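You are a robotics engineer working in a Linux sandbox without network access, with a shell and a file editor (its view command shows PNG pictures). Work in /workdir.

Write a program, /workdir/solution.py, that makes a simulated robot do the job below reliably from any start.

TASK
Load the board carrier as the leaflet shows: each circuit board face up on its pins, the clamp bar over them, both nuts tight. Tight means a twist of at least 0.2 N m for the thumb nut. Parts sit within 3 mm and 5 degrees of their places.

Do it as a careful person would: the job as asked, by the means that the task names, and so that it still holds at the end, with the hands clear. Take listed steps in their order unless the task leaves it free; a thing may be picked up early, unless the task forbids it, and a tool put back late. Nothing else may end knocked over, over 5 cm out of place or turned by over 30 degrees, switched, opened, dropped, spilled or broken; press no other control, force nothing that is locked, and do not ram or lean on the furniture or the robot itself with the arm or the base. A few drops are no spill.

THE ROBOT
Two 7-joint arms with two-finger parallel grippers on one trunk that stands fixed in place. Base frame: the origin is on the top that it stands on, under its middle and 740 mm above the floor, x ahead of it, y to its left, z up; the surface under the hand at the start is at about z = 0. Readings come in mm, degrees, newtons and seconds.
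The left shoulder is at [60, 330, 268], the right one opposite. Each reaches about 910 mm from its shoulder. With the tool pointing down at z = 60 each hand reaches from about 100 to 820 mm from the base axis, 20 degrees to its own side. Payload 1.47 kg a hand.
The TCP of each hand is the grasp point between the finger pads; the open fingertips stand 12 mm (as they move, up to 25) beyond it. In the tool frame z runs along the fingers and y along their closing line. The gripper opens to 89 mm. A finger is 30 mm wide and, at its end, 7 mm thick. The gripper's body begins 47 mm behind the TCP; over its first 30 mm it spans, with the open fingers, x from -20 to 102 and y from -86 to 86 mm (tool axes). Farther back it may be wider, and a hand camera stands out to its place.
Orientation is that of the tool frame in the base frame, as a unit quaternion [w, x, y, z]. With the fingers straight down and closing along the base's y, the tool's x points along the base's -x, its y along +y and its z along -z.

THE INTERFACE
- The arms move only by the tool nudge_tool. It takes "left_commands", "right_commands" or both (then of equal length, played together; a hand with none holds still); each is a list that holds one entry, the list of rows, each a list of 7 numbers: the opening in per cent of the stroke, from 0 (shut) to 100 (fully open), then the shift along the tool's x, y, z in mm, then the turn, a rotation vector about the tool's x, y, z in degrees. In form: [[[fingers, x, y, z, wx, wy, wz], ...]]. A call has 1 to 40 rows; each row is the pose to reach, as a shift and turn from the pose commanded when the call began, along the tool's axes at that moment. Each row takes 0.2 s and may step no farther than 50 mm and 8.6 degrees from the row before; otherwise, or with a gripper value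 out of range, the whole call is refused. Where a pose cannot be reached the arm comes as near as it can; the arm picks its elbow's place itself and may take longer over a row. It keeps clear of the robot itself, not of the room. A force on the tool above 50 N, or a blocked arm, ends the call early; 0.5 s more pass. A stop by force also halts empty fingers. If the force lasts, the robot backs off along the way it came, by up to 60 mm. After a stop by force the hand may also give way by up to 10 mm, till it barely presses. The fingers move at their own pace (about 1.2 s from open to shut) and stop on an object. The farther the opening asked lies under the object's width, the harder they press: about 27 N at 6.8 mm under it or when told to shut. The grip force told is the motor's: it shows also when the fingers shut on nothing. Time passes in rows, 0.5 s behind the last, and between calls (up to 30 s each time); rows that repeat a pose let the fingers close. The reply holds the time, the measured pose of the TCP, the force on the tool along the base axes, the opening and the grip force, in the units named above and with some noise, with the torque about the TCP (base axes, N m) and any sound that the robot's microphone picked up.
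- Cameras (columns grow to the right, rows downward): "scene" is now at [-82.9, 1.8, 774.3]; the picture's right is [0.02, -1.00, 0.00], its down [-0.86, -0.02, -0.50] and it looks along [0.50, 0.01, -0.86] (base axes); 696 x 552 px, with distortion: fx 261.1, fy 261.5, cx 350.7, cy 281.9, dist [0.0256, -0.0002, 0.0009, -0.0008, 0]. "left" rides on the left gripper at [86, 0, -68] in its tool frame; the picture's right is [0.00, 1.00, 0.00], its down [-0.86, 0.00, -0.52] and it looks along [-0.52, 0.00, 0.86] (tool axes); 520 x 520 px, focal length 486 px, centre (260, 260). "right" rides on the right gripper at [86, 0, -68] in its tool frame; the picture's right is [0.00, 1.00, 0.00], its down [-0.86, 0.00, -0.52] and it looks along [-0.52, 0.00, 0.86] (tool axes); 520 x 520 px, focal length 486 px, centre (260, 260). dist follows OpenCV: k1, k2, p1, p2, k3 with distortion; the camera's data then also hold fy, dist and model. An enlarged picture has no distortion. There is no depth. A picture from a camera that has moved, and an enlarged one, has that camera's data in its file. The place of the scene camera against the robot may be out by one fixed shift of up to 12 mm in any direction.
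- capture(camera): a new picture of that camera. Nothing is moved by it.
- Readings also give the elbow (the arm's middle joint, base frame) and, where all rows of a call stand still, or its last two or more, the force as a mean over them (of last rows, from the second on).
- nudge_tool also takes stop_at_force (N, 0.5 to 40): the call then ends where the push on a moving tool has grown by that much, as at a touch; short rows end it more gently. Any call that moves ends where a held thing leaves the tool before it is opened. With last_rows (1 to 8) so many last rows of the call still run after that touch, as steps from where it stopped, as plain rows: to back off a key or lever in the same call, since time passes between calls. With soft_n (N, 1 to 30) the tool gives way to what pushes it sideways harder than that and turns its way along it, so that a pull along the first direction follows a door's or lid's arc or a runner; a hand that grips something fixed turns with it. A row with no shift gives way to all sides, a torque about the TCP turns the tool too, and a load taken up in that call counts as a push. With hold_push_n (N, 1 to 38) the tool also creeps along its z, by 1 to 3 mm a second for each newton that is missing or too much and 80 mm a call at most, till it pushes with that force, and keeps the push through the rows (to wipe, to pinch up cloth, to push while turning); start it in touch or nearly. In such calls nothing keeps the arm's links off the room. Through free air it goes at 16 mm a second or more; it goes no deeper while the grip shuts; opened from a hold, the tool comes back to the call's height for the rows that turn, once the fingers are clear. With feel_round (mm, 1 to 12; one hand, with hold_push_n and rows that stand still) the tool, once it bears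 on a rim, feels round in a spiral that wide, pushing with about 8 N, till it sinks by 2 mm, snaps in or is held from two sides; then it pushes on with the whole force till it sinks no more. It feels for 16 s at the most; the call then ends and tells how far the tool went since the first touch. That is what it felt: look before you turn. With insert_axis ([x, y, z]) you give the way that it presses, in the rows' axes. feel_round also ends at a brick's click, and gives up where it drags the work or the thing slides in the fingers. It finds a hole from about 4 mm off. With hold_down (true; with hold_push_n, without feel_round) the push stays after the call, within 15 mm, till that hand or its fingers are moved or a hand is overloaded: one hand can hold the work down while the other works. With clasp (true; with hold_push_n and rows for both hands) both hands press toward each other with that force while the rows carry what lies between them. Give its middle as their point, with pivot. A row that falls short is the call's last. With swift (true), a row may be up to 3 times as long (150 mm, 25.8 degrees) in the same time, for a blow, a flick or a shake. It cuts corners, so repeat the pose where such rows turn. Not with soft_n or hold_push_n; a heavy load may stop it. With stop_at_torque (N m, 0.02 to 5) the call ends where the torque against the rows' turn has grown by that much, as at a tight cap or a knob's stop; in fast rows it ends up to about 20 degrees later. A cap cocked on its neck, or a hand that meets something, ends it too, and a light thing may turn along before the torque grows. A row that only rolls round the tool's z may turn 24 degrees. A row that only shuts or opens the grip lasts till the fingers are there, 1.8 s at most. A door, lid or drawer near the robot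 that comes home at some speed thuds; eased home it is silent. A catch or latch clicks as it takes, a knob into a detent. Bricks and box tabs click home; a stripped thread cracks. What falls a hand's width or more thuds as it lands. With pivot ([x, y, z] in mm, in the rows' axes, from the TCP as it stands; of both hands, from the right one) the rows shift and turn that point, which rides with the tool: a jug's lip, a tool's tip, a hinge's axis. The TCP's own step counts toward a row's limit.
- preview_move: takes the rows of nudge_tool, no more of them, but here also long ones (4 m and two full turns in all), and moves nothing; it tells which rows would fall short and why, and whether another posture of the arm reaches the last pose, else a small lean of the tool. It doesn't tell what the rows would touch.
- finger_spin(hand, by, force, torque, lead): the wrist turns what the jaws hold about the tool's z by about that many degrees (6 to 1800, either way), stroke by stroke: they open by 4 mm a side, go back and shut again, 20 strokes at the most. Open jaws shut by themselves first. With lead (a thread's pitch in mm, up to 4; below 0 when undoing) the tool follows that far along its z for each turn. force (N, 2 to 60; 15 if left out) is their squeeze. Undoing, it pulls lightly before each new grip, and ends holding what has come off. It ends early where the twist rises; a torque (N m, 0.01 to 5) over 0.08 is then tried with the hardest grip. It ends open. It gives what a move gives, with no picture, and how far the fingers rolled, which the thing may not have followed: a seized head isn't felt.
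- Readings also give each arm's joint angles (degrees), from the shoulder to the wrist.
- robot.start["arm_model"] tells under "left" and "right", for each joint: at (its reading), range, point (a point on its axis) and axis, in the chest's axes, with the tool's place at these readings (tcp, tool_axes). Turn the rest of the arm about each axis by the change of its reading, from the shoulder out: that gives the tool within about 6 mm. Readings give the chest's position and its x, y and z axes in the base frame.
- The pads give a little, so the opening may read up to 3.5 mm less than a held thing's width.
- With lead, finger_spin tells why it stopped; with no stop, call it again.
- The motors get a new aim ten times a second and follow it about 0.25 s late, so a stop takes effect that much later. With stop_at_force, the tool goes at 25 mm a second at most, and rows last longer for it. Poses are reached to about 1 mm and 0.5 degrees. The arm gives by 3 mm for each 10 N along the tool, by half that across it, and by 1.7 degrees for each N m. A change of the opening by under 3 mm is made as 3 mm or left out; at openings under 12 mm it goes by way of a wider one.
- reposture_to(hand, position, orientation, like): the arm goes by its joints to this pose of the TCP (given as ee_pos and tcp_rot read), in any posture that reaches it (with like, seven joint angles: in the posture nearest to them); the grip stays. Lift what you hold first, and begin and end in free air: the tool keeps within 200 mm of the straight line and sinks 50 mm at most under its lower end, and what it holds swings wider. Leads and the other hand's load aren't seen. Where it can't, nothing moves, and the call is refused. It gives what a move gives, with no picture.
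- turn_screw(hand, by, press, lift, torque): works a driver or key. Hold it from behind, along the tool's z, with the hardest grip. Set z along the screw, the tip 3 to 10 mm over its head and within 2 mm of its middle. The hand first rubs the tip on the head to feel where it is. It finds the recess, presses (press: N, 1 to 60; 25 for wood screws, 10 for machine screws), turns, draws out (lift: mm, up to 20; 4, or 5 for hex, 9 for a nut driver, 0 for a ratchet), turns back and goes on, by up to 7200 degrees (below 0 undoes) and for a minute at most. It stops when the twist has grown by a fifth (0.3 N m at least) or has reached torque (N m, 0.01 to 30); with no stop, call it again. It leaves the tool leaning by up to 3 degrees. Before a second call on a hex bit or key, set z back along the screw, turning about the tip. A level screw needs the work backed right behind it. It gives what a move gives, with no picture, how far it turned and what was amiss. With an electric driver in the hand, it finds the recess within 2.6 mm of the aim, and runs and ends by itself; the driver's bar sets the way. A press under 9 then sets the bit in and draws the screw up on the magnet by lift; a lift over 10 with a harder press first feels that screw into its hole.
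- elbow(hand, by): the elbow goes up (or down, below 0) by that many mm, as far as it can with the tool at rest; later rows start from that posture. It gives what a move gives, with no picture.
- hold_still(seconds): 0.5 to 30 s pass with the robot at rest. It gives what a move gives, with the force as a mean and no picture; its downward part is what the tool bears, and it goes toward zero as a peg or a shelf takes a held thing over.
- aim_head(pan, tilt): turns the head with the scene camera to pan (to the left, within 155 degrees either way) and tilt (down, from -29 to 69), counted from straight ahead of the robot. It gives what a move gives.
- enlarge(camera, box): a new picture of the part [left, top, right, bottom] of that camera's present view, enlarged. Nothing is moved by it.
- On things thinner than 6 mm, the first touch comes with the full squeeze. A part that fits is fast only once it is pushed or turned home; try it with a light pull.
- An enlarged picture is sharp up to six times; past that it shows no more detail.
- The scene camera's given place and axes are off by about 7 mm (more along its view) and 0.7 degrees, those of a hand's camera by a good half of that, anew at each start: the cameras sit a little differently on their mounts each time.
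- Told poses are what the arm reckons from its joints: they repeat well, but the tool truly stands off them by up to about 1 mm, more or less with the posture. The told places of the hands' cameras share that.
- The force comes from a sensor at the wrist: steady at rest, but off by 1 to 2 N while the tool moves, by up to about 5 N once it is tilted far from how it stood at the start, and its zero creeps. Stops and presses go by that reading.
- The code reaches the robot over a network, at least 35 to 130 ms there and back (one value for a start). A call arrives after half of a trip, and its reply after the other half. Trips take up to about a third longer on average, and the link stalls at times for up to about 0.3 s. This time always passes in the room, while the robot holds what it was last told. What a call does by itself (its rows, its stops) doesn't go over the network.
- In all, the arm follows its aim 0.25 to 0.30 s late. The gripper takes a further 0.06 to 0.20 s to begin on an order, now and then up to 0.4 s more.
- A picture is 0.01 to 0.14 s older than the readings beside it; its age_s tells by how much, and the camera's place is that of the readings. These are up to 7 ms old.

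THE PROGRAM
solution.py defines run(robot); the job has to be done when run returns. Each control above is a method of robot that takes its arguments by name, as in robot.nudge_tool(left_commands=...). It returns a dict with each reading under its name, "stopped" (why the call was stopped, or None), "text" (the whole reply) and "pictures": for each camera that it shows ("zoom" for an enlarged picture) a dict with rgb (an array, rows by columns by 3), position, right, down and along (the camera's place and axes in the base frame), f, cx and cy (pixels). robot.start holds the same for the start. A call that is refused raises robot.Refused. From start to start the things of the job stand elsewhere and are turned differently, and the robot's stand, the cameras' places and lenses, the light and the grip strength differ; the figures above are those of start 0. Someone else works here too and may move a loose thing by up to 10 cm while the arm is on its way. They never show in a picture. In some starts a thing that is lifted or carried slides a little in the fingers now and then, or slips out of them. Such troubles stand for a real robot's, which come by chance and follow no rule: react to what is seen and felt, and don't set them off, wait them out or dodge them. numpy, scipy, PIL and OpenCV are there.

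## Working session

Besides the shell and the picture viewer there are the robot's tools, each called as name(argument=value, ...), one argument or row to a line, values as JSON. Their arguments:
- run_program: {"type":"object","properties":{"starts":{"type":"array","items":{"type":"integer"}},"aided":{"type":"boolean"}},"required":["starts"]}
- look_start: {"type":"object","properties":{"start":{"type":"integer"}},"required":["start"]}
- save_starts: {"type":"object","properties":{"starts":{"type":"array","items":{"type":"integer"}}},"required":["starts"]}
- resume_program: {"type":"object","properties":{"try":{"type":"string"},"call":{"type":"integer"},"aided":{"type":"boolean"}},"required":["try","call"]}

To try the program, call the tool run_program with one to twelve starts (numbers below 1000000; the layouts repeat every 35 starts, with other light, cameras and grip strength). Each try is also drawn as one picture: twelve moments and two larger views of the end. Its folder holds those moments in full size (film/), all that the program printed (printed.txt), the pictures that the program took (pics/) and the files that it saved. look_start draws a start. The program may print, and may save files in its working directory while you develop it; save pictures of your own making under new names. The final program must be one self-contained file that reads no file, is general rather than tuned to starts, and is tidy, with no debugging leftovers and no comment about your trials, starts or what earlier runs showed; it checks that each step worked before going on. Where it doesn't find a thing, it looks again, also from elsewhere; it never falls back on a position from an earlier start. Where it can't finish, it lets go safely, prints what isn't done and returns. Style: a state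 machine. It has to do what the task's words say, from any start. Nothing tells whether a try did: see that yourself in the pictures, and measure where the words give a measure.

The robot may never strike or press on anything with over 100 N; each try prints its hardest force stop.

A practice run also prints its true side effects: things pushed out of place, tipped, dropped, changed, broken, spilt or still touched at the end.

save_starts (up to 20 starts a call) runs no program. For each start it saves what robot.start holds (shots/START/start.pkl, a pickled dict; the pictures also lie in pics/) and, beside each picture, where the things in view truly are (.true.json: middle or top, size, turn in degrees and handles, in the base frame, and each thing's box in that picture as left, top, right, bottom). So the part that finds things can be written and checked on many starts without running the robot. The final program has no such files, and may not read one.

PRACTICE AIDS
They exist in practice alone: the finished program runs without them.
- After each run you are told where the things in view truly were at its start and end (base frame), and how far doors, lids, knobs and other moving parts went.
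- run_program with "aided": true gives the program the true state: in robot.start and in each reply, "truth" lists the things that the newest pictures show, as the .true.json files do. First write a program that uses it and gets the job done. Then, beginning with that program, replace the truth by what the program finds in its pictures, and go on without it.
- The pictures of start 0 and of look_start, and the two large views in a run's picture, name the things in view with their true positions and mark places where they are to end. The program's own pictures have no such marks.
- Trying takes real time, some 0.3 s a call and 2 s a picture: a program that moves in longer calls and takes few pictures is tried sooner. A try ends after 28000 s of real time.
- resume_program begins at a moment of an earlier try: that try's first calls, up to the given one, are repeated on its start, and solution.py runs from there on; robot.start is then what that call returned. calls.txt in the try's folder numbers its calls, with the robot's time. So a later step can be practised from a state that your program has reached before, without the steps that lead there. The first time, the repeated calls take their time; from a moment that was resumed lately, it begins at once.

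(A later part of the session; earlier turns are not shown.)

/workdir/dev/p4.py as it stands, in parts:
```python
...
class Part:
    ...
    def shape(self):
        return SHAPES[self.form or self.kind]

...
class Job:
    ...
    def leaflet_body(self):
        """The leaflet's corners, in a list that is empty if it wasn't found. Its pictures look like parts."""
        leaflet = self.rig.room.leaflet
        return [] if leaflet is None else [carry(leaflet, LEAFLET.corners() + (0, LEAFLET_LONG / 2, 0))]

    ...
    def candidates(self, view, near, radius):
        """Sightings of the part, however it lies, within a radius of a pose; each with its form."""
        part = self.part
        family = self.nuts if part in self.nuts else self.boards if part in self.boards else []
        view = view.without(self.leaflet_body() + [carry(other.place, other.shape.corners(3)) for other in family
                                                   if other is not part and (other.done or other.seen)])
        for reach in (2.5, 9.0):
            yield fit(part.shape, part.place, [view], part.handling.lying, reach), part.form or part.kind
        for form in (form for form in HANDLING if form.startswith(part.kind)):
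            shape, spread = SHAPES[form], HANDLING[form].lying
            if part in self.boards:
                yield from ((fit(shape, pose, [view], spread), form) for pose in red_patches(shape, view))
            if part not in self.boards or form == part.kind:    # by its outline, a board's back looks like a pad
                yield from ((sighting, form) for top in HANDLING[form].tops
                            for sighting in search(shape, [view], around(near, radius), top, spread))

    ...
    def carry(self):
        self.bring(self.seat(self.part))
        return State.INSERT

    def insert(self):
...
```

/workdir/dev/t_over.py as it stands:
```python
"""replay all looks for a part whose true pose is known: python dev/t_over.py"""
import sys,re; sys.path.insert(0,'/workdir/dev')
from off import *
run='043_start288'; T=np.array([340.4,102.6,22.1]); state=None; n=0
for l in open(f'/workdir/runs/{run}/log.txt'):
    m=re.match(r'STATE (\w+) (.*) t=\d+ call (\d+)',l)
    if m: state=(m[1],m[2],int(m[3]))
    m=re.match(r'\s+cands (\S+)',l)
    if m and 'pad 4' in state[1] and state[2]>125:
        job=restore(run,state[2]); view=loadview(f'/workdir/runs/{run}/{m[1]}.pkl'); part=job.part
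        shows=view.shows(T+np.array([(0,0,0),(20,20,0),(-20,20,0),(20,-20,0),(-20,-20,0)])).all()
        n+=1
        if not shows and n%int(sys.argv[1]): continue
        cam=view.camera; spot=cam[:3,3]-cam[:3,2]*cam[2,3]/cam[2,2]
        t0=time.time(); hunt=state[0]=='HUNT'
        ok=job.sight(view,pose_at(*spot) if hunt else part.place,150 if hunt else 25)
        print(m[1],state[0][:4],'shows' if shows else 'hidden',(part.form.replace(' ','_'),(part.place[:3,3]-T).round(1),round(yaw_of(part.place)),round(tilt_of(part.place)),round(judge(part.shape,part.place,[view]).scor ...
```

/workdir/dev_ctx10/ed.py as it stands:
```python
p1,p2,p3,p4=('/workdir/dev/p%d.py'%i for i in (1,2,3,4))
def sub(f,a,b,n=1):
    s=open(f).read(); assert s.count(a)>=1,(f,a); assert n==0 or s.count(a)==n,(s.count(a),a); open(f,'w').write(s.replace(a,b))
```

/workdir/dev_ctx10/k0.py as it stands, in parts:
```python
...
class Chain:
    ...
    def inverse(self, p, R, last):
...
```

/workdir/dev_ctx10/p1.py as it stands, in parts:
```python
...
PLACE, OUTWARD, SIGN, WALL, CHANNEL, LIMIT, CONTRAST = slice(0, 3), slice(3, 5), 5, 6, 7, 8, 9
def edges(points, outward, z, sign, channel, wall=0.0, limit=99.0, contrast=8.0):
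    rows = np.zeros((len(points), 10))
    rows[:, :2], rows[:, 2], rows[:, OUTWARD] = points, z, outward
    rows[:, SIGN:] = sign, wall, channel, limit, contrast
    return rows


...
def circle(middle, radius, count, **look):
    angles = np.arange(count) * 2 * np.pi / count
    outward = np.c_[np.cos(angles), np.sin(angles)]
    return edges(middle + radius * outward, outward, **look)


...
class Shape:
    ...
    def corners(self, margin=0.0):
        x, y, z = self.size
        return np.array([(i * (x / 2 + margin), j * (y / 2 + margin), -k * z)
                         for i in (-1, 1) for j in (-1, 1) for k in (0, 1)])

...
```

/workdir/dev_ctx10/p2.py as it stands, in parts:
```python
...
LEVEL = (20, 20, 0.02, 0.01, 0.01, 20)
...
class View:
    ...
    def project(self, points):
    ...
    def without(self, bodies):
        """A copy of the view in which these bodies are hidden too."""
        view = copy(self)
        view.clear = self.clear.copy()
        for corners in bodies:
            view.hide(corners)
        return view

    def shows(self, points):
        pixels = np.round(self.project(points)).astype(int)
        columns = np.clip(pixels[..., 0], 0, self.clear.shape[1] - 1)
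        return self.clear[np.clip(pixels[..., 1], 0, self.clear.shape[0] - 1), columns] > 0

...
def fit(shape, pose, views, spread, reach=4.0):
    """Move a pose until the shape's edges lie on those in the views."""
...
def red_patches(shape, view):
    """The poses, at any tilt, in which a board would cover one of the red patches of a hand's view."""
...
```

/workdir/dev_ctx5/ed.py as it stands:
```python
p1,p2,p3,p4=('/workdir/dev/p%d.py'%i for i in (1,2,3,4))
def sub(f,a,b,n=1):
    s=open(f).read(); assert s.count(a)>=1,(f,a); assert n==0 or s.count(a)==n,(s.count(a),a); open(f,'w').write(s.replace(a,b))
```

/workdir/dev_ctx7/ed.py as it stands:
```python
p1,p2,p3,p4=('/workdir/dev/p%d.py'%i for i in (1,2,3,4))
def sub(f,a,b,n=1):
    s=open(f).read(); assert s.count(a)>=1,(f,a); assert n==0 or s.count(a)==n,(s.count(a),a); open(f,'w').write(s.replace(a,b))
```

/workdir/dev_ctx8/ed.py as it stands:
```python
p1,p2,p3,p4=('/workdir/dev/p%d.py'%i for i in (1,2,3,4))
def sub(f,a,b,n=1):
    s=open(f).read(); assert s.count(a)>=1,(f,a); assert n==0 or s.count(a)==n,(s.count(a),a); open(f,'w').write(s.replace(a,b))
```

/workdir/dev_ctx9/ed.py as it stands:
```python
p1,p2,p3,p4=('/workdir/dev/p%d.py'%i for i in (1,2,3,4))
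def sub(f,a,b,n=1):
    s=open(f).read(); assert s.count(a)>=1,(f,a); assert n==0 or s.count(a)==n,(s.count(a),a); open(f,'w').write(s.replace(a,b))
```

```bash
cd /workdir; python - <<'E'
import sys; sys.path.insert(0,'/workdir/dev')
from ed import *
sub(p2,'''    def shows(self, points):''','''    def hide_edges(self, shape, pose):
        """Ignore from now on the edges of a thing, but not what may lie on it."""
        points = carry(pose, shape.edges[:, PLACE])
        for pixel, depth in zip(self.project(points), carry(inverse(self.camera), points)[:, 2]):
            if depth > 10:
                cv2.circle(self.clear, np.int32(pixel.round()).tolist(), round(BAND * self.focal[0] / depth), 0, -1)

    def shows(self, points):''')
sub(p2,'''BLEED = ''','''BAND = float(os.environ.get('BAND', 2.0))
BLEED = ''')
sub(p4,'''        view = view.without(self.leaflet_body() + [carry(other.place, other.shape.corners(3)) for other in family
                                                   if other is not part and (other.done or other.seen)])
''','''        others = [other for other in family if other is not part and (other.done or other.seen)]
        apart_from_others = view.without(self.leaflet_body() + [carry(other.place, other.shape.corners(3)) for other in others])
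        if part in self.boards:
            view = view.without(self.leaflet_body())
            for other in others:
                view.hide_edges(other.shape, fit(other.shape, other.place, [view], LEVEL).pose)
        else:
            view = apart_from_others
''')
sub(p4,'''red_patches(shape, view))''','''red_patches(shape, apart_from_others))''')
E
BAND=2.0 python dev/t_over.py 1000 > o2.txt &
BAND=1.5 python dev/t_over.py 1000 > o3.txt; wait; paste <(cut -c1-95 o2.txt) <(cut -c22-95 o3.txt) | sed 's/np.float64//g;s/array//g'
```

```text
v038_left HUNT shows NONE 2s	NONE 2s
v039_left HUNT shows NONE 2s	NONE 2s
v040_left HUNT shows ('square', ([0.8, 0.2, 0.4]), -95, 27, (0.88)) 1s	('square', ([0.8, 0.1, 0.5]), -95, 27, (0.89)) 2s
v041_left APPR shows ('square', ([-0.1, -0.2,  0.3]), -94, 26, (0.82)) 1s	('square', ([-0.1, -0.3,  0.2]), -94, 26, (0.82)) 1s
v046_right HUNT shows ('square', ([ 1.8, -3.2, -3.8]), -92, 25, (0.77)) 2s	 ('square', ([ 1.9, -3.2, -4. ]), -92, 25, (0.77)) 2s
v068_left HUNT shows ('square', ([ 1.4,  0.3, -1.2]), -96, 28, (0.88)) 2s	('square', ([ 0.7, -0.9,  0.3]), -94, 26, (0.83)) 1s
v069_left HUNT shows NONE 1s	NONE 1s
v070_left HUNT shows ('square', ([-3.8,  2.1, -6. ]), -94, 26, (0.81)) 1s	('square', ([-4.2,  1.9, -6.5]), -92, 27, (0.86)) 1s
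v071_left HUNT shows ('square', ([ 1.1, -0.2, -1.5]), -94, 26, (0.8)) 1s	('square', ([ 1.1, -0.3, -1.4]), -94, 26, (0.8)) 1s
v093_left HUNT shows ('square', ([ 0.6,  1.2, -1. ]), -94, 27, (0.88)) 2s	('square', ([ 0.5, -0.2, -0.3]), -94, 25, (0.85)) 2s
v094_left APPR shows ('square', ([ 0.3, -0.3,  0.3]), -94, 26, (0.86)) 1s	('square', ([ 0.3, -0.3,  0.3]), -94, 26, (0.86)) 1s
v099_left HUNT shows ('square', ([ 2.6, -0.8, -3.1]), -94, 25, (0.77)) 1s	('square', ([ 2.8, -0.7, -3.3]), -94, 25, (0.77)) 1s
v100_left HUNT shows ('square', ([ 0.8, -0.3,  2. ]), -94, 33, (0.75)) 1s	('square', ([ 0.8, -0.3,  1.9]), -94, 33, (0.75)) 1s
v101_left HUNT shows ('square', ([-4.7,  4. , -8.1]), -98, 20, (0.72)) 1s	('square', ([-4.2,  3.4, -7. ]), -93, 27, (0.93)) 1s
v102_left HUNT shows ('square', ([ 3.2, -2.6, -1.5]), -94, 25, (0.77)) 1s	NONE 1s
v123_left HUNT shows ('square', ([-2.2, -0.5, -2.8]), -96, 22, (0.85)) 1s	('square', ([-2.2, -0.5, -2.8]), -96, 22, (0.85)) 1s
v124_left HUNT shows ('square', ([ 0.7,  0.8, -0.5]), -95, 27, (0.88)) 1s	('square', ([ 0.7,  0.8, -0.5]), -95, 27, (0.88)) 1s
v125_right APPR shows ('square', ([ 0.5, -1.4,  1.3]), -93, 26, (0.88)) 1s	 ('square', ([ 0.5, -1.4,  1.3]), -93, 27, (0.88)) 1s
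v130_left HUNT shows ('square', ([-6.5,  0.1, 11.4]), -95, 27, (0.74)) 1s	('square', ([-9.5,  0.7, 16.3]), -96, 28, (0.74)) 1s
v131_left HUNT shows ('square', ([-1.4, -2.1, -1.6]), -94, 25, (0.78)) 1s	('square', ([-1.3, -2.1, -1.4]), -94, 25, (0.77)) 1s
v134_left HUNT shows NONE 1s	NONE 1s
v153_left HUNT shows NONE 1s	NONE 1s
v154_left HUNT shows ('square', ([-4. ,  1.2, -6.3]), -94, 26, (0.81)) 1s	('square', ([-3.7,  0.9, -5.8]), -92, 27, (0.83)) 1s
v155_left HUNT shows ('square', ([ 1.2,  0.6, -1.2]), -95, 27, (0.88)) 1s	('square', ([ 0.7, -0.7,  0.2]), -94, 26, (0.82)) 1s
v156_left APPR shows ('square', ([-0.1, -0.5,  0.5]), -94, 26, (0.88)) 1s	('square', ([-0.1, -0.5,  0.5]), -94, 26, (0.88)) 1s
v157_left APPR shows ('square', ([-0.1,  0.3,  0.2]), -94, 28, (0.78)) 1s	('square', ([-0.1,  0.3,  0.2]), -94, 28, (0.78)) 1s
```

```bash
cd /workdir && wc -l dev/p*.py && cat dev/p1.py
```

```text
  288 dev/p1.py
  311 dev/p2.py
  390 dev/p3.py
  883 dev/p4.py
 1872 total
"""Load the board carrier: eight circuit boards on their pins, the clamp bar, two thumb nuts.

Things are found by matching edge models to the pictures. The scene camera gives the overview;
the hand cameras, calibrated on the carrier, guide each grasp and each fit. Arm postures are
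planned against a sphere model of the robot, the leaflet and the cabinet beside the bench.
Lengths are in mm, angles in degrees, and poses are 4 x 4 matrices.
"""
from copy import copy
from dataclasses import dataclass, replace
from enum import Enum, auto
from itertools import islice, product, starmap
from operator import itemgetter

import cv2
import numpy as np
from scipy.ndimage import map_coordinates, maximum_filter
from scipy.optimize import linear_sum_assignment
from scipy.spatial.transform import Rotation


# ---------------------------------------------------------------- poses

def turn(vector):
    """The rotation matrix of a rotation vector."""
    return cv2.Rodrigues(np.radians(np.asarray(vector, float)))[0]


def pose_at(x=0.0, y=0.0, z=0.0, yaw=0.0):
    pose = np.eye(4)
    pose[:3, :3], pose[:3, 3] = turn([0, 0, yaw]), (x, y, z)
    return pose


def turned(vector):
    pose = np.eye(4)
    pose[:3, :3] = turn(vector)
    return pose


def inverse(pose):
    return np.linalg.inv(pose)


def carry(pose, points):
    return np.asarray(points, float) @ pose[:3, :3].T + pose[:3, 3]


def as_step(pose):
    """Shift and rotation vector of a pose."""
    return np.r_[pose[:3, 3], Rotation.from_matrix(pose[:3, :3]).as_rotvec(degrees=True)]


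def stepped(pose, step):
    """The pose shifted, and turned about its own origin, along the base axes."""
    moved = pose.copy()
    moved[:3, 3] += step[:3]
    moved[:3, :3] = turn(step[3:]) @ pose[:3, :3]
    return moved


def raised(pose, by):
    return pose_at(z=by) @ pose


def yaw_of(pose):
    return float(np.degrees(np.arctan2(pose[1, 0], pose[0, 0])))


def tilt_of(pose):
    return float(np.degrees(np.arccos(np.clip(abs(pose[2, 2]), 0, 1))))


def level(pose, z):
    return pose_at(pose[0, 3], pose[1, 3], z, yaw_of(pose))


def apart(a, b):
    """The distance between two poses, seen from above."""
    return float(np.linalg.norm(a[:2, 3] - b[:2, 3]))


def wrap(angle):
    return (angle + 180.0) % 360.0 - 180.0


FINGERS_DOWN = turned([0, 180, 0])


# ---------------------------------------------------------------- the things of the job

PLATE_TOP, PAD_TOP, PIN_TOP, STUD_TOP, STUD_OFFSET = 11.0, 21.0, 29.5, 41.0, 146.0
REST_PLATE, REST_TOP, REST_CELL = 4.0, 15.0, (85, 95)
PAD_INSET, REST_INSET = (8, 2), (12, 16)    # by how much a pad and a block of a rest are smaller than their board
BOARD_THICK, BAR_THICK = 1.6, 12.0
NUT_TALL, HEAD_TALL, HEAD_RADIUS, COLLAR_RADIUS, NUT_BORE = 18.0, 12.0, 13.6, 9.5, 3.3
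NUT_LEAN = 58.0     # of a nut that rests on the rims of its collar and its head
CARRIER_SIZE = (320, 184)
BENCH_WIDE, BENCH_NEAR, BENCH_FAR = 1150.0, 60.0, 750.0
LEAFLET_WIDE, LEAFLET_LONG, LEAFLET_DEEP, LEAFLET_TALL, LEAFLET_RISE = 420.0, 305.0, 195.0, 267.0, 60.0
BOARD_SIZES = {'narrow': (34, 72), 'large': (50, 72), 'small': (34, 50), 'square': (50, 50)}

# The leaflet's steps 2 and 3: kind of board, middle of its pad on the carrier, and the side of its
# rest (1 on the left, -1 on the right).
PADS = [('narrow', -109, 43, 1), ('large', -39, 43, -1), ('small', 31, 32, 1), ('square', 101, 32, 1),
        ('square', -101, -32, -1), ('narrow', -31, -43, -1), ('large', 39, -43, 1), ('small', 109, -32, -1)]

# An edge sample is a row: place, outward direction, +1 if the outside is brighter, height of the
# side wall under it, colour channel, widest search that can't mistake it, least contrast.
GREEN, REDNESS, RED = range(3)
PLACE, OUTWARD, SIGN, WALL, CHANNEL, LIMIT, CONTRAST = slice(0, 3), slice(3, 5), 5, 6, 7, 8, 9


def edges(points, outward, z, sign, channel, wall=0.0, limit=99.0, contrast=8.0):
    rows = np.zeros((len(points), 10))
    rows[:, :2], rows[:, 2], rows[:, OUTWARD] = points, z, outward
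    rows[:, SIGN:] = sign, wall, channel, limit, contrast
    return rows


def rectangle(middle, size, spacing, least=3, **look):
    rows = []
    for outward in np.array([(1, 0), (-1, 0), (0, 1), (0, -1)]):
        along = np.abs(outward[::-1])
        length = float(along @ size)
        steps = np.linspace(-1, 1, max(least, int(length / spacing))) * (length / 2 - 2.5)
        points = np.add(middle, outward * size / 2) + steps[:, None] * along
        rows.append(edges(points, outward, **look))
    return np.vstack(rows)


def circle(middle, radius, count, **look):
    angles = np.arange(count) * 2 * np.pi / count
    outward = np.c_[np.cos(angles), np.sin(angles)]
    return edges(middle + radius * outward, outward, **look)


def placed(rows, pose):
    rows = rows.copy()
    rows[:, PLACE] = carry(pose, rows[:, PLACE])
    rows[:, OUTWARD] = rows[:, OUTWARD] @ pose[:2, :2].T
    return rows


def board_holes(wide, long):
    return (9.4 - wide / 2, long / 2 - 8.75), (wide / 2 - 8.95, 19.05 - long / 2)


def board_outline(wide, long):
    return rectangle((0, 0.15), (wide, long - 0.3), 3.5, z=0, sign=-1, channel=REDNESS, wall=2.0)


def board_edges(wide, long):
    """Outline, the rings round the two holes and the row of contacts."""
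    gold, (big, small) = dict(z=0, sign=-1, channel=GREEN), board_holes(wide, long)
    count = int((wide - 8) / 3.2)
    pitch = (wide - 8.15) / count
    row = np.c_[(np.arange(count) - (count - 1) / 2) * pitch + 0.2, np.full(count, -long / 2)]
    return np.vstack([
        board_outline(wide, long), circle(big, 4.45, 16, **gold), circle(small, 3.5, 14, **gold),
        edges(row + (0, 9.95), (0, 1), **gold),
        edges(row + (0, 2.05), (0, -1), limit=1.3, **gold),
        edges(row + (0.3 * pitch, 6), (1, 0), limit=0.9, **gold),
        edges(row + (-0.3 * pitch, 6), (-1, 0), limit=0.9, **gold)])


def bar_edges(wall):
    return np.vstack([rectangle((0, 0), (320, 27.75), 5, least=16, z=0, sign=-1, channel=GREEN, wall=wall)]
                     + [circle((x, 0), 3.75, 16, z=0, sign=1, channel=GREEN) for x in (-STUD_OFFSET, STUD_OFFSET)])


@dataclass
class Shape:
    """A thing's edge model. Its frame lies in the middle of its top."""
    edges: np.ndarray
    size: tuple = (0, 0, 0)
    period: float = 360.0       # it looks the same after this turn; 0 if round
    grain: float = 1.5          # mm a pixel at which it is searched for
    doubts: tuple = (0,)        # turns by which a search may be out
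    rolls: tuple = (0,)         # about its x, by which it may lie askew

    def outline(self, camera):
        """The edges that show from this place in the shape's frame."""
        return self.edges

    def corners(self, margin=0.0):
        x, y, z = self.size
        return np.array([(i * (x / 2 + margin), j * (y / 2 + margin), -k * z)
                         for i in (-1, 1) for j in (-1, 1) for k in (0, 1)])

    def underside(self, margin=0):
        across = [np.linspace(-1, 1, (side + 2 * margin) // 5) * (side / 2 + margin) for side in self.size[:2]]
        return np.array(list(product(*across, [-self.size[2]])))


class LyingNut(Shape):
    """A nut that has tipped over by an angle. What shows is its dark head, less what the bright collar hides."""

    def __init__(self, angle):
        self.body = pose_at(z=-HEAD_RADIUS) @ turned([0, -angle, 0]) @ pose_at(z=HEAD_TALL / 2)     # the nut's frame
        super().__init__(self.outline(np.array([0, 0, 1e4])), (12, 26, 2 * HEAD_RADIUS),
                         grain=2.0, doubts=tuple(range(0, 360, 30)))

    def outline(self, camera):
        def ring(radius, z):
            """A ring round the nut's axis, as the camera sees it on the level of the head's middle."""
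            rays = carry(self.body, circle((0, 0), radius, 24, z=z, sign=1, channel=RED)[:, PLACE]) - camera
            return camera[:2] - rays[:, :2] * (HEAD_RADIUS + camera[2]) / rays[:, 2:]

        def paint(radius, ends, value):
            points = np.vstack([ring(radius, end) for end in ends])
            cv2.fillConvexPoly(mask, cv2.convexHull(np.round(4 * points + 128).astype(np.int32)), value)

        def unit(vectors):
            return vectors / (np.linalg.norm(vectors, axis=1, keepdims=True) + 1e-9)

        mask, facing = np.zeros((256, 256), np.uint8), unit(carry(inverse(self.body), [camera]))[0, 2]
        paint(HEAD_RADIUS, (0, -HEAD_TALL), 1)
        if facing < 0:
            paint(COLLAR_RADIUS, (-HEAD_TALL, -NUT_TALL), 0)
        cells = np.vstack(cv2.findContours(mask, cv2.RETR_LIST, cv2.CHAIN_APPROX_NONE)[0])[::6, 0]
        slopes = np.stack(np.gradient(cv2.GaussianBlur(np.float32(mask), (0, 0), 3))[::-1], -1)
        rows = [edges((cells - 128) / 4, -unit(slopes[cells[:, 1], cells[:, 0]]), -HEAD_RADIUS, 1, RED)]
        if 0.6 < facing < 0.93:     # seen straight through, the hole is bright
            hole = ring(NUT_BORE, 0)
            rows.append(edges(hole, unit(hole - hole.mean(axis=0)), -HEAD_RADIUS, 1, RED, limit=1.3, contrast=3))
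        return np.vstack(rows)


SHAPES = {}
for kind, size in BOARD_SIZES.items():
    SHAPES[kind] = Shape(board_edges(*size), (*size, BOARD_THICK), doubts=(0, 180))
    SHAPES[f'{kind} overturned'] = Shape(board_outline(*size), (*size, BOARD_THICK), period=180)
SHAPES['bar'] = Shape(bar_edges(0), (320, 28, BAR_THICK), period=180, grain=2.5)
SHAPES['bar askew'] = replace(SHAPES['bar'], edges=np.vstack([bar_edges(0), bar_edges(BAR_THICK)]), rolls=(-18, 18))
SHAPES['bar on its edge'] = replace(SHAPES['bar'], edges=bar_edges(BAR_THICK), rolls=(-45, 45))
SHAPES['bar on its side'] = Shape(rectangle((0, 0), (320, BAR_THICK), 5, least=8, z=0, sign=-1, channel=GREEN),
                                  (320, 12, 28), period=180, grain=2.5)
SHAPES['nut'] = Shape(np.vstack([
    circle((0, 0), HEAD_RADIUS, 40, z=0, sign=1, channel=RED, wall=12),
    circle((0, 0), NUT_BORE, 20, z=0, sign=1, channel=RED, limit=1.3, contrast=3)]),
    (26, 26, NUT_TALL), period=0, grain=2.0)
SHAPES['nut overturned'] = replace(SHAPES['nut'], edges=np.vstack([
    circle((0, 0), HEAD_RADIUS, 24, z=HEAD_TALL - NUT_TALL, sign=1, channel=RED, wall=HEAD_TALL),
    circle((0, 0), COLLAR_RADIUS, 30, z=0, sign=-1, channel=RED),
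    circle((0, 0), NUT_BORE, 16, z=0, sign=1, channel=RED)]))
SHAPES['nut on its side'], SHAPES['nut leaning'] = LyingNut(90), LyingNut(NUT_LEAN)
LEAFLET = Shape(rectangle((0, LEAFLET_LONG / 2), (LEAFLET_WIDE, LEAFLET_LONG), 8,
                          z=0, sign=-1, channel=GREEN), (LEAFLET_WIDE, LEAFLET_LONG, 0))
BAR_SEAT = pose_at(z=PAD_TOP + BOARD_THICK + BAR_THICK - PLATE_TOP)


def pad_seat(index):
    """Where a board belongs, in the carrier's frame (the middle of the plate's top)."""
    _, x, y, _ = PADS[index]
    return pose_at(x, y + np.sign(y), PAD_TOP + BOARD_THICK - PLATE_TOP, 0 if y > 0 else 180)


def nut_seat(side):
    return pose_at(side * STUD_OFFSET, 0, NUT_TALL) @ BAR_SEAT


def carrier_shape(loaded=()):
    """The carrier as it looks with boards on these pads. Once it is full, the bar may hide its middle."""
    full = len(loaded) == len(PADS)
    rows = [rectangle((0, 0), (318.8, 182.8), 3 if full else 10, z=-1.1, sign=-1, channel=GREEN)]
    for index, (kind, x, y, _) in enumerate(PADS):
        if index in loaded:
            rows.append(placed(SHAPES[kind].edges[::3], pad_seat(index)))
        else:
            rows.append(rectangle((x, y), np.subtract(BOARD_SIZES[kind], PAD_INSET), 3.5, z=PAD_TOP - PLATE_TOP,
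                                  sign=1, channel=GREEN, wall=PAD_TOP - PLATE_TOP))
    rows = np.vstack(rows)
    return Shape(rows[np.abs(rows[:, 1]) > 22] if full else rows, (*CARRIER_SIZE, PLATE_TOP),
                 grain=3.0, doubts=(0, 180))


class Ground:
    """The bench and the things on it, as boxes: the pose of each one's top, and its size."""

    def __init__(self, boxes):
        self.frames = inverse(np.array([pose for pose, _ in boxes]))
        self.halves = np.array([size for _, size in boxes])[:, None] / 2 + 1

    def depths(self, points):
        """How deep each point lies in the ground; below 0 if it is over it."""
        local = points @ self.frames[:, :3, :3].transpose(0, 2, 1) + self.frames[:, None, :3, 3]
        inside = np.all(np.abs(local[..., :2]) < self.halves, axis=-1)
        return -np.where(inside, local[..., 2], points[:, 2]).min(axis=0)
```

```bash
cd /workdir && cat dev/p2.py
```

```text
# ---------------------------------------------------------------- seeing

# How far a fit may take a thing from where it is expected: shift and turn along its level axes.
LEVEL = (20, 20, 0.02, 0.01, 0.01, 20)
RESTING = (20, 20, 0.7, 0.1, 0.1, 20)
SCENE = (20, 20, 10, 0.7, 0.7, 20)
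ANYHOW = (20, 20, 8, 12, 12, 20)
MOUNT = (4, 4, 4, 0.4, 0.4, 0.4)                # how far off a hand's camera may sit
WOBBLE = (0.15, 0.15, 0.15, 0.03, 0.03, 0.03)   # and how much its told pose may be out besides
BAND = float(os.environ.get('BAND', 2.0))
BLEED = np.array([0.35, -0.35, 0.35])   # pixels by which light spreads over an edge, by channel


class View:
    """A picture, its camera's pose, and the parts of it that are hidden."""

    def __init__(self, picture, correction=np.eye(4)):
        told = np.eye(4)
        axes = np.c_[picture['right'], picture['down'], picture['along']]
        told[:3, :3], told[:3, 3] = Rotation.from_matrix(axes).as_matrix(), picture['position']
        self.told, self.camera = told, told @ correction
        self.focal = np.array([picture['f'], picture.get('fy', picture['f'])])
        self.centre = np.array([picture['cx'], picture['cy']]) - 0.5
        self.lens = picture.get('dist')
        rgb = cv2.GaussianBlur(np.asarray(picture['rgb'], np.float32), (0, 0), 0.7)
        self.channels = [rgb[..., 1].copy(), rgb[..., 0] - 1.6 * rgb[..., 1], rgb[..., 0].copy()]
        self.clear = np.zeros(rgb.shape[:2], np.uint8)
        self.clear[3:-3, 3:-3] = 1

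    def project(self, points):
        local = (points - self.camera[:3, 3]) @ self.camera[:3, :3]
        flat = local[..., :2] / np.maximum(local[..., 2:], 1.0)
        if self.lens is not None:
            k1, k2, p1, p2, k3 = self.lens
            x, y = np.moveaxis(np.clip(flat, -2.5, 2.5), -1, 0)
            r2 = x * x + y * y
            gain = 1 + k1 * r2 + k2 * r2 ** 2 + k3 * r2 ** 3
            flat = np.stack([x * gain + 2 * p1 * x * y + p2 * (r2 + 2 * x * x),
                             y * gain + p1 * (r2 + 2 * y * y) + 2 * p2 * x * y], -1)
        return flat * self.focal + self.centre

    def hide(self, corners):
        """Ignore from now on what lies behind the convex body with these corners."""
        points = np.linspace(corners[:, None], corners[None], 30).reshape(-1, 3)
        ahead = points[carry(inverse(self.camera), points)[:, 2] > 10]
        if len(ahead):
            cv2.fillConvexPoly(self.clear, cv2.convexHull(np.int32(self.project(ahead))), 0)

    def without(self, bodies):
        """A copy of the view in which these bodies are hidden too."""
        view = copy(self)
        view.clear = self.clear.copy()
        for corners in bodies:
            view.hide(corners)
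        return view

    def hide_edges(self, shape, pose):
        """Ignore from now on the edges of a thing, but not what may lie on it."""
        points = carry(pose, shape.edges[:, PLACE])
        for pixel, depth in zip(self.project(points), carry(inverse(self.camera), points)[:, 2]):
            if depth > 10:
                cv2.circle(self.clear, np.int32(pixel.round()).tolist(), round(BAND * self.focal[0] / depth), 0, -1)

    def shows(self, points):
        pixels = np.round(self.project(points)).astype(int)
        columns = np.clip(pixels[..., 0], 0, self.clear.shape[1] - 1)
        return self.clear[np.clip(pixels[..., 1], 0, self.clear.shape[0] - 1), columns] > 0

    def from_above(self, channel, points):
        """The channel's values at a grid of points, and which of them are in view."""
        pixels = self.project(points).astype(np.float32)
        rows, columns = pixels.shape[0] // 2, pixels.shape[1] // 2
        stride = np.linalg.norm(pixels[rows, columns] - pixels[rows, columns - 1])
        image = cv2.GaussianBlur(self.channels[channel], (0, 0), float(np.clip(stride / 2.5, 0.3, 6)))
        return (cv2.remap(image, pixels, None, cv2.INTER_LINEAR, borderMode=cv2.BORDER_REPLICATE),
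                cv2.remap(self.clear, pixels, None, cv2.INTER_NEAREST))

    def trace(self, shape, pose):
        """The shape's edge samples as they show from here: their rows, places and outward directions."""
        rows = shape.outline(carry(inverse(pose), self.camera[:3, 3]))
        points = carry(pose, rows[:, PLACE])
        outward = rows[:, OUTWARD] @ pose[:3, :2].T
        facing = np.einsum('ij,ij->i', self.camera[:3, 3] - points, outward) > 0
        return rows, points - np.outer(facing * rows[:, WALL], pose[:3, 2]), outward

    def contrast(self, shape, pose):
        """The share of a dark shape's outline along which it is clearly darker than what is beside it."""
        rows, points, outward = self.trace(shape, pose)
        use = self.shows(points) & (rows[:, LIMIT] > 5)
        inner, outer = (map_coordinates(self.channels[RED], self.project(points + step * outward)[use].T[::-1],
                                        order=1, mode='nearest') for step in (-2, 2))
        return np.sum(inner < 0.77 * outer) / max(len(inner), 1)

    def match(self, shape, pose, reach):
        """Look for each edge sample within `reach` mm of where the pose puts it.

        Gives, for the samples in view: their places, the pixels that they move across their edge
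        for each mm, how many pixels away the edge is, and whether one was there at all.
        """
        rows, points, outward = self.trace(shape, pose)
        pixels = self.project(points)
        slopes = np.stack([self.project(points + 0.1 * axis) - pixels for axis in np.eye(3)], -1) * 10
        along = np.einsum('ijk,ik->ij', slopes, np.cross(pose[:3, 2], outward))
        along /= np.linalg.norm(along, axis=1, keepdims=True) + 1e-9
        across = along[:, ::-1] * (1, -1)
        rate = np.einsum('ij,ijk->ik', across, slopes)
        scale = np.einsum('ij,ij->i', rate, outward)
        way = (np.sign(scale) * rows[:, SIGN])[:, None]
        across, rate, scale = across * way, rate * way, np.abs(scale)
        use = self.shows(points) & (rows[:, LIMIT] >= reach) & (rows[:, LIMIT] * scale > 1.6)
        rows, points, pixels, along, across, rate, scale = (
            a[use] for a in (rows, points, pixels, along, across, rate, scale))

        radius = np.clip(reach * scale, 1.5, 45)
        steps = np.arange(-2 * np.ceil(radius.max(initial=2)) - 2, 2 * np.ceil(radius.max(initial=2)) + 3) / 2
        profile = np.zeros((len(rows), len(steps)))
        for channel, image in enumerate(self.channels):
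            mine = rows[:, CHANNEL] == channel
            for aside in (-1, 0, 1) if mine.any() else ():
                at = (pixels[mine] + aside * along[mine])[:, None] + steps[:, None] * across[mine, None]
                profile[mine] += map_coordinates(image, [at[..., 1], at[..., 0]], order=1, mode='nearest') / 3
        rise, steps = profile[:, 2:] - profile[:, :-2], steps[1:-1]
        before, here, after = rise[:, :-2], rise[:, 1:-1], rise[:, 2:]
        distance = np.abs(steps[1:-1]) / radius[:, None]
        peaks = (here >= before) & (here > after) & (distance <= 1) & (here > rows[:, [CONTRAST]] / 2)
        best = np.arange(len(rows)), np.argmax(peaks * here * (1 - 0.5 * distance ** 2), axis=1)
        bend = np.minimum(before[best] - 2 * here[best] + after[best], -1e-6)
        offset = steps[1:-1][best[1]] + np.clip(0.25 * (before[best] - after[best]) / bend, -0.5, 0.5)
        return points, rate, offset + BLEED[rows[:, CHANNEL].astype(int)], peaks[best]


def motion_rates(points, rate, pivot):
    """How the edges move in the picture with a shift and a turn about the pivot."""
    return np.c_[rate, np.radians(np.cross(points - pivot, rate))]


def robust_step(rates, offsets, spread, so_far):
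    """The step that best explains the offsets, unmoved by strays and held back by `spread`."""
    step, prior = np.zeros(rates.shape[1]), 1 / np.square(spread)
    for _ in range(5):
        misses = offsets - rates @ step
        width = max(0.5, 1.5 * np.median(np.abs(misses)))
        weights = 1 / (width ** 2 + misses ** 2)
        step = np.linalg.solve((rates.T * weights) @ rates + np.diag(prior),
                               (rates.T * weights) @ offsets - prior * so_far)
    return step


def reaches(first):
    return [first] + [r for r in (9, 6, 4, 2.5, 1.8, 1.25, 0.85, 0.7) if r < first]


@dataclass
class Sighting:
    pose: np.ndarray
    score: float    # the share of the edges in view that lie where they should
    seen: float     # the share of all edges that are in view


def judge(shape, pose, views):
    good = count = 0
    for view in views:
        _, _, offsets, found = view.match(shape, pose, 0.7)
        good, count = good + np.sum(found & (np.abs(offsets) < 1.5)), count + len(found)
    score, points = good / max(count, 1), carry(pose, shape.edges[:, PLACE])
    if isinstance(shape, LyingNut):     # its edges alone look like those of any shadow
        score = (score + np.mean([view.contrast(shape, pose) for view in views])) / 2
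    return Sighting(pose, score, float(np.any([view.shows(points) for view in views], axis=0).mean()))


def fit(shape, pose, views, spread, reach=4.0):
    """Move a pose until the shape's edges lie on those in the views."""
    total, heading = np.zeros(6), np.kron(np.eye(2), turn([0, 0, yaw_of(pose)]))
    for distance in reaches(reach):
        rates, offsets = [], []
        for view in views:
            points, rate, offset, found = view.match(shape, pose, distance)
            rates.append(motion_rates(points[found], rate[found], pose[:3, 3]))
            offsets.append(offset[found])
        if sum(map(len, offsets)) < 10:
            return Sighting(pose, 0.0, 0.0)
        step = robust_step(np.vstack(rates) @ heading, np.concatenate(offsets), spread, total)
        pose, total = stepped(pose, heading @ step), total + step
    return judge(shape, pose, views)


def calibrate(shape, z, views, poses):
    """Fit the pose of a level thing at a known height, and the mounting error of the camera that took the views.

    `poses` are where each view by itself puts the thing. Gives the sighting and the correction, which
    multiplies the camera's told pose from the right.
    """
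    pose, spread = level(poses[0], z), np.r_[LEVEL, MOUNT, np.tile(WOBBLE, len(views))]
    total = np.r_[np.zeros(12), np.ravel([as_step(inverse(view.told) @ pose @ inverse(seen) @ view.camera)
                                          for view, seen in zip(views, poses)])]
    for distance in reaches(6.0):
        rates, offsets = [], []
        for index, (view, wobble) in enumerate(zip(views, total[12:].reshape(-1, 6))):
            view.camera = view.told @ stepped(np.eye(4), total[6:12] + wobble)
            points, rate, offset, found = view.match(shape, pose, distance)
            points, rate, axes = points[found], rate[found], view.camera[:3, :3]
            block = np.zeros((len(points), len(spread)))
            block[:, :6] = motion_rates(points, rate, pose[:3, 3])
            block[:, 6:12] = -motion_rates((points - view.camera[:3, 3]) @ axes, rate @ axes, 0)
            block[:, 12 + 6 * index:18 + 6 * index] = block[:, 6:12]
            rates.append(block)
            offsets.append(offset[found])
        if sum(map(len, offsets)) < 30:
            return Sighting(pose, 0.0, 0.0), np.eye(4)
        step = robust_step(np.vstack(rates), np.concatenate(offsets), spread, total)
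        pose, total = stepped(pose, step[:6]), total + step
    return judge(shape, pose, views), stepped(np.eye(4), total[6:12])


def grid(region, z, grain):
    """Points over the region (x from, x to, y from, y to); columns run along x, rows along y."""
    x, y = np.meshgrid(np.arange(region[0], region[1], grain), np.arange(region[2], region[3], grain))
    return np.stack([x, y, np.full(x.shape, z)], -1)


def around(pose, radius):
    x, y = pose[:2, 3]
    return x - radius, x + radius, y - radius, y + radius


def edge_directions(views, channel, points):
    """The direction of the edges at a grid of points, with a length up to 1 for strong ones."""
    total, count = np.zeros(points.shape[:2] + (2,), np.float32), 0
    for view in views:
        image, clear = view.from_above(channel, points)
        clear = cv2.erode(clear, np.ones((3, 3)))[..., None]
        slope = np.stack(np.gradient(cv2.GaussianBlur(image, (0, 0), 0.8))[::-1], -1)
        total += clear * slope / (np.linalg.norm(slope, axis=-1, keepdims=True) + 7)
        count = count + clear
    return cv2.GaussianBlur(total / np.maximum(count, 1), (0, 0), 0.8)


def guesses(shape, views, region, z, count, yaws=None):
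    """The level poses in the region at which the shape's edges match the views best."""
    rows, grain = shape.edges[shape.edges[:, LIMIT] > 5], shape.grain
    half = int(np.linalg.norm(rows[:, :2], axis=1).max() / grain) + 2
    height = z + np.mean(rows[:, 2] - rows[:, WALL] / 2)
    points = grid(np.add(region, np.array([-1, 1, -1, 1]) * half * grain), height, grain)
    channels = sorted(set(rows[:, CHANNEL].astype(int)))
    field = np.concatenate([edge_directions(views, channel, points) for channel in channels], -1)
    if yaws is None:
        yaws = np.arange(0, max(shape.period, 1), min(6.0, 190 / half))
    scores = []
    for yaw in yaws:
        spun = placed(rows, pose_at(yaw=yaw))
        cells = np.round(spun[:, :2] / grain).astype(int) + half
        template = np.zeros((2 * half + 1, 2 * half + 1, field.shape[2]), np.float32)
        for axis in (0, 1):
            layer = 2 * np.searchsorted(channels, rows[:, CHANNEL]) + axis
            np.add.at(template, (cells[:, 1], cells[:, 0], layer), spun[:, 3 + axis] * rows[:, SIGN])
        scores.append(cv2.matchTemplate(field, template, cv2.TM_CCORR) / len(rows))
    best, which = np.max(scores, axis=0), np.argmax(scores, axis=0)
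    peaks = np.argwhere((best == maximum_filter(best, 11)) & (best > 0.08))
    peaks = sorted(map(tuple, peaks), key=lambda cell: -best[cell])[:count]
    return [pose_at(*points[row + half, column + half, :2], z, yaws[which[row, column]])
            for row, column in peaks]


def search(shape, views, region, z, spread=LEVEL, count=3, yaws=None):
    """Sightings of a shape in a region, the best first."""
    found = [fit(shape, start @ pose_at(yaw=yaw) @ turned([roll, 0, 0]), views, spread, 6.0)
             for start, yaw, roll in product(guesses(shape, views, region, z, count, yaws), shape.doubts, shape.rolls)]
    distinct = []
    for sighting in sorted(found, key=lambda s: -s.score * min(1.0, s.seen + 0.3)):
        if all(apart(sighting.pose, other.pose) > 24 for other in distinct):
            distinct.append(sighting)
    return distinct


def red_patches(shape, view):
    """The poses, at any tilt, in which a board would cover one of the red patches of a hand's view."""
    red = np.uint8(view.channels[GREEN] < 0.3 * view.channels[RED] - 20) & view.clear
    patches, _ = cv2.findContours(cv2.morphologyEx(red, cv2.MORPH_CLOSE, np.ones((5, 5))),
                                  cv2.RETR_EXTERNAL, cv2.CHAIN_APPROX_SIMPLE)
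    for patch in sorted(patches, key=cv2.contourArea)[-3:]:
        hull = cv2.convexHull(patch)
        if cv2.contourArea(patch) > 400 and len(hull) > 3:
            rays = (cv2.approxPolyN(np.float32(hull), 4).reshape(4, 2) - view.centre) / view.focal
            for first in range(4):
                _, turns, shifts, _ = cv2.solvePnPGeneric(shape.corners()[[0, 2, 6, 4]], np.roll(rays, first, axis=0),
                                                          np.eye(3), None, flags=cv2.SOLVEPNP_IPPE)
                for vector, shift in zip(turns, shifts):
                    pose = view.camera @ stepped(np.eye(4), np.r_[shift[:, 0], np.degrees(vector[:, 0])])
                    if pose[2, 2] > 0.3 and -30 < pose[2, 3] < 80:
                        yield pose


def find_leaflet(view, region):
    """The leaflet's pose, from the middle of its lower edge; None if it isn't seen."""
    foot = Shape(LEAFLET.edges[LEAFLET.edges[:, 1] < 45], grain=3.0)
    starts = guesses(foot, [view], region, 0.0, 8, np.arange(-135, -44, 1.5))
    found = [fit(LEAFLET, start @ turned([LEAFLET_RISE, 0, 0]), [view],
                 np.array([30, 30, 2, 1, 1, 10]), 20.0) for start in starts]
    best = max(found, key=lambda s: s.score, default=None)
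    return best.pose if best and best.score > 0.55 else None


def find_bench_edge(view):
    """The y of the bench's left edge, where the cabinet stands; None if it isn't seen."""
    points = grid((400, 720, 420, 860), 0.0, 2.0)
    image, _ = view.from_above(GREEN, points)
    fall = -np.median(np.gradient(np.log(cv2.GaussianBlur(image, (0, 0), 1.5) + 10), axis=0), axis=1)
    clear = np.flatnonzero(fall > max(0.025, 0.6 * fall.max()))
    return float(points[clear[0], 0, 1]) if len(clear) else None
```

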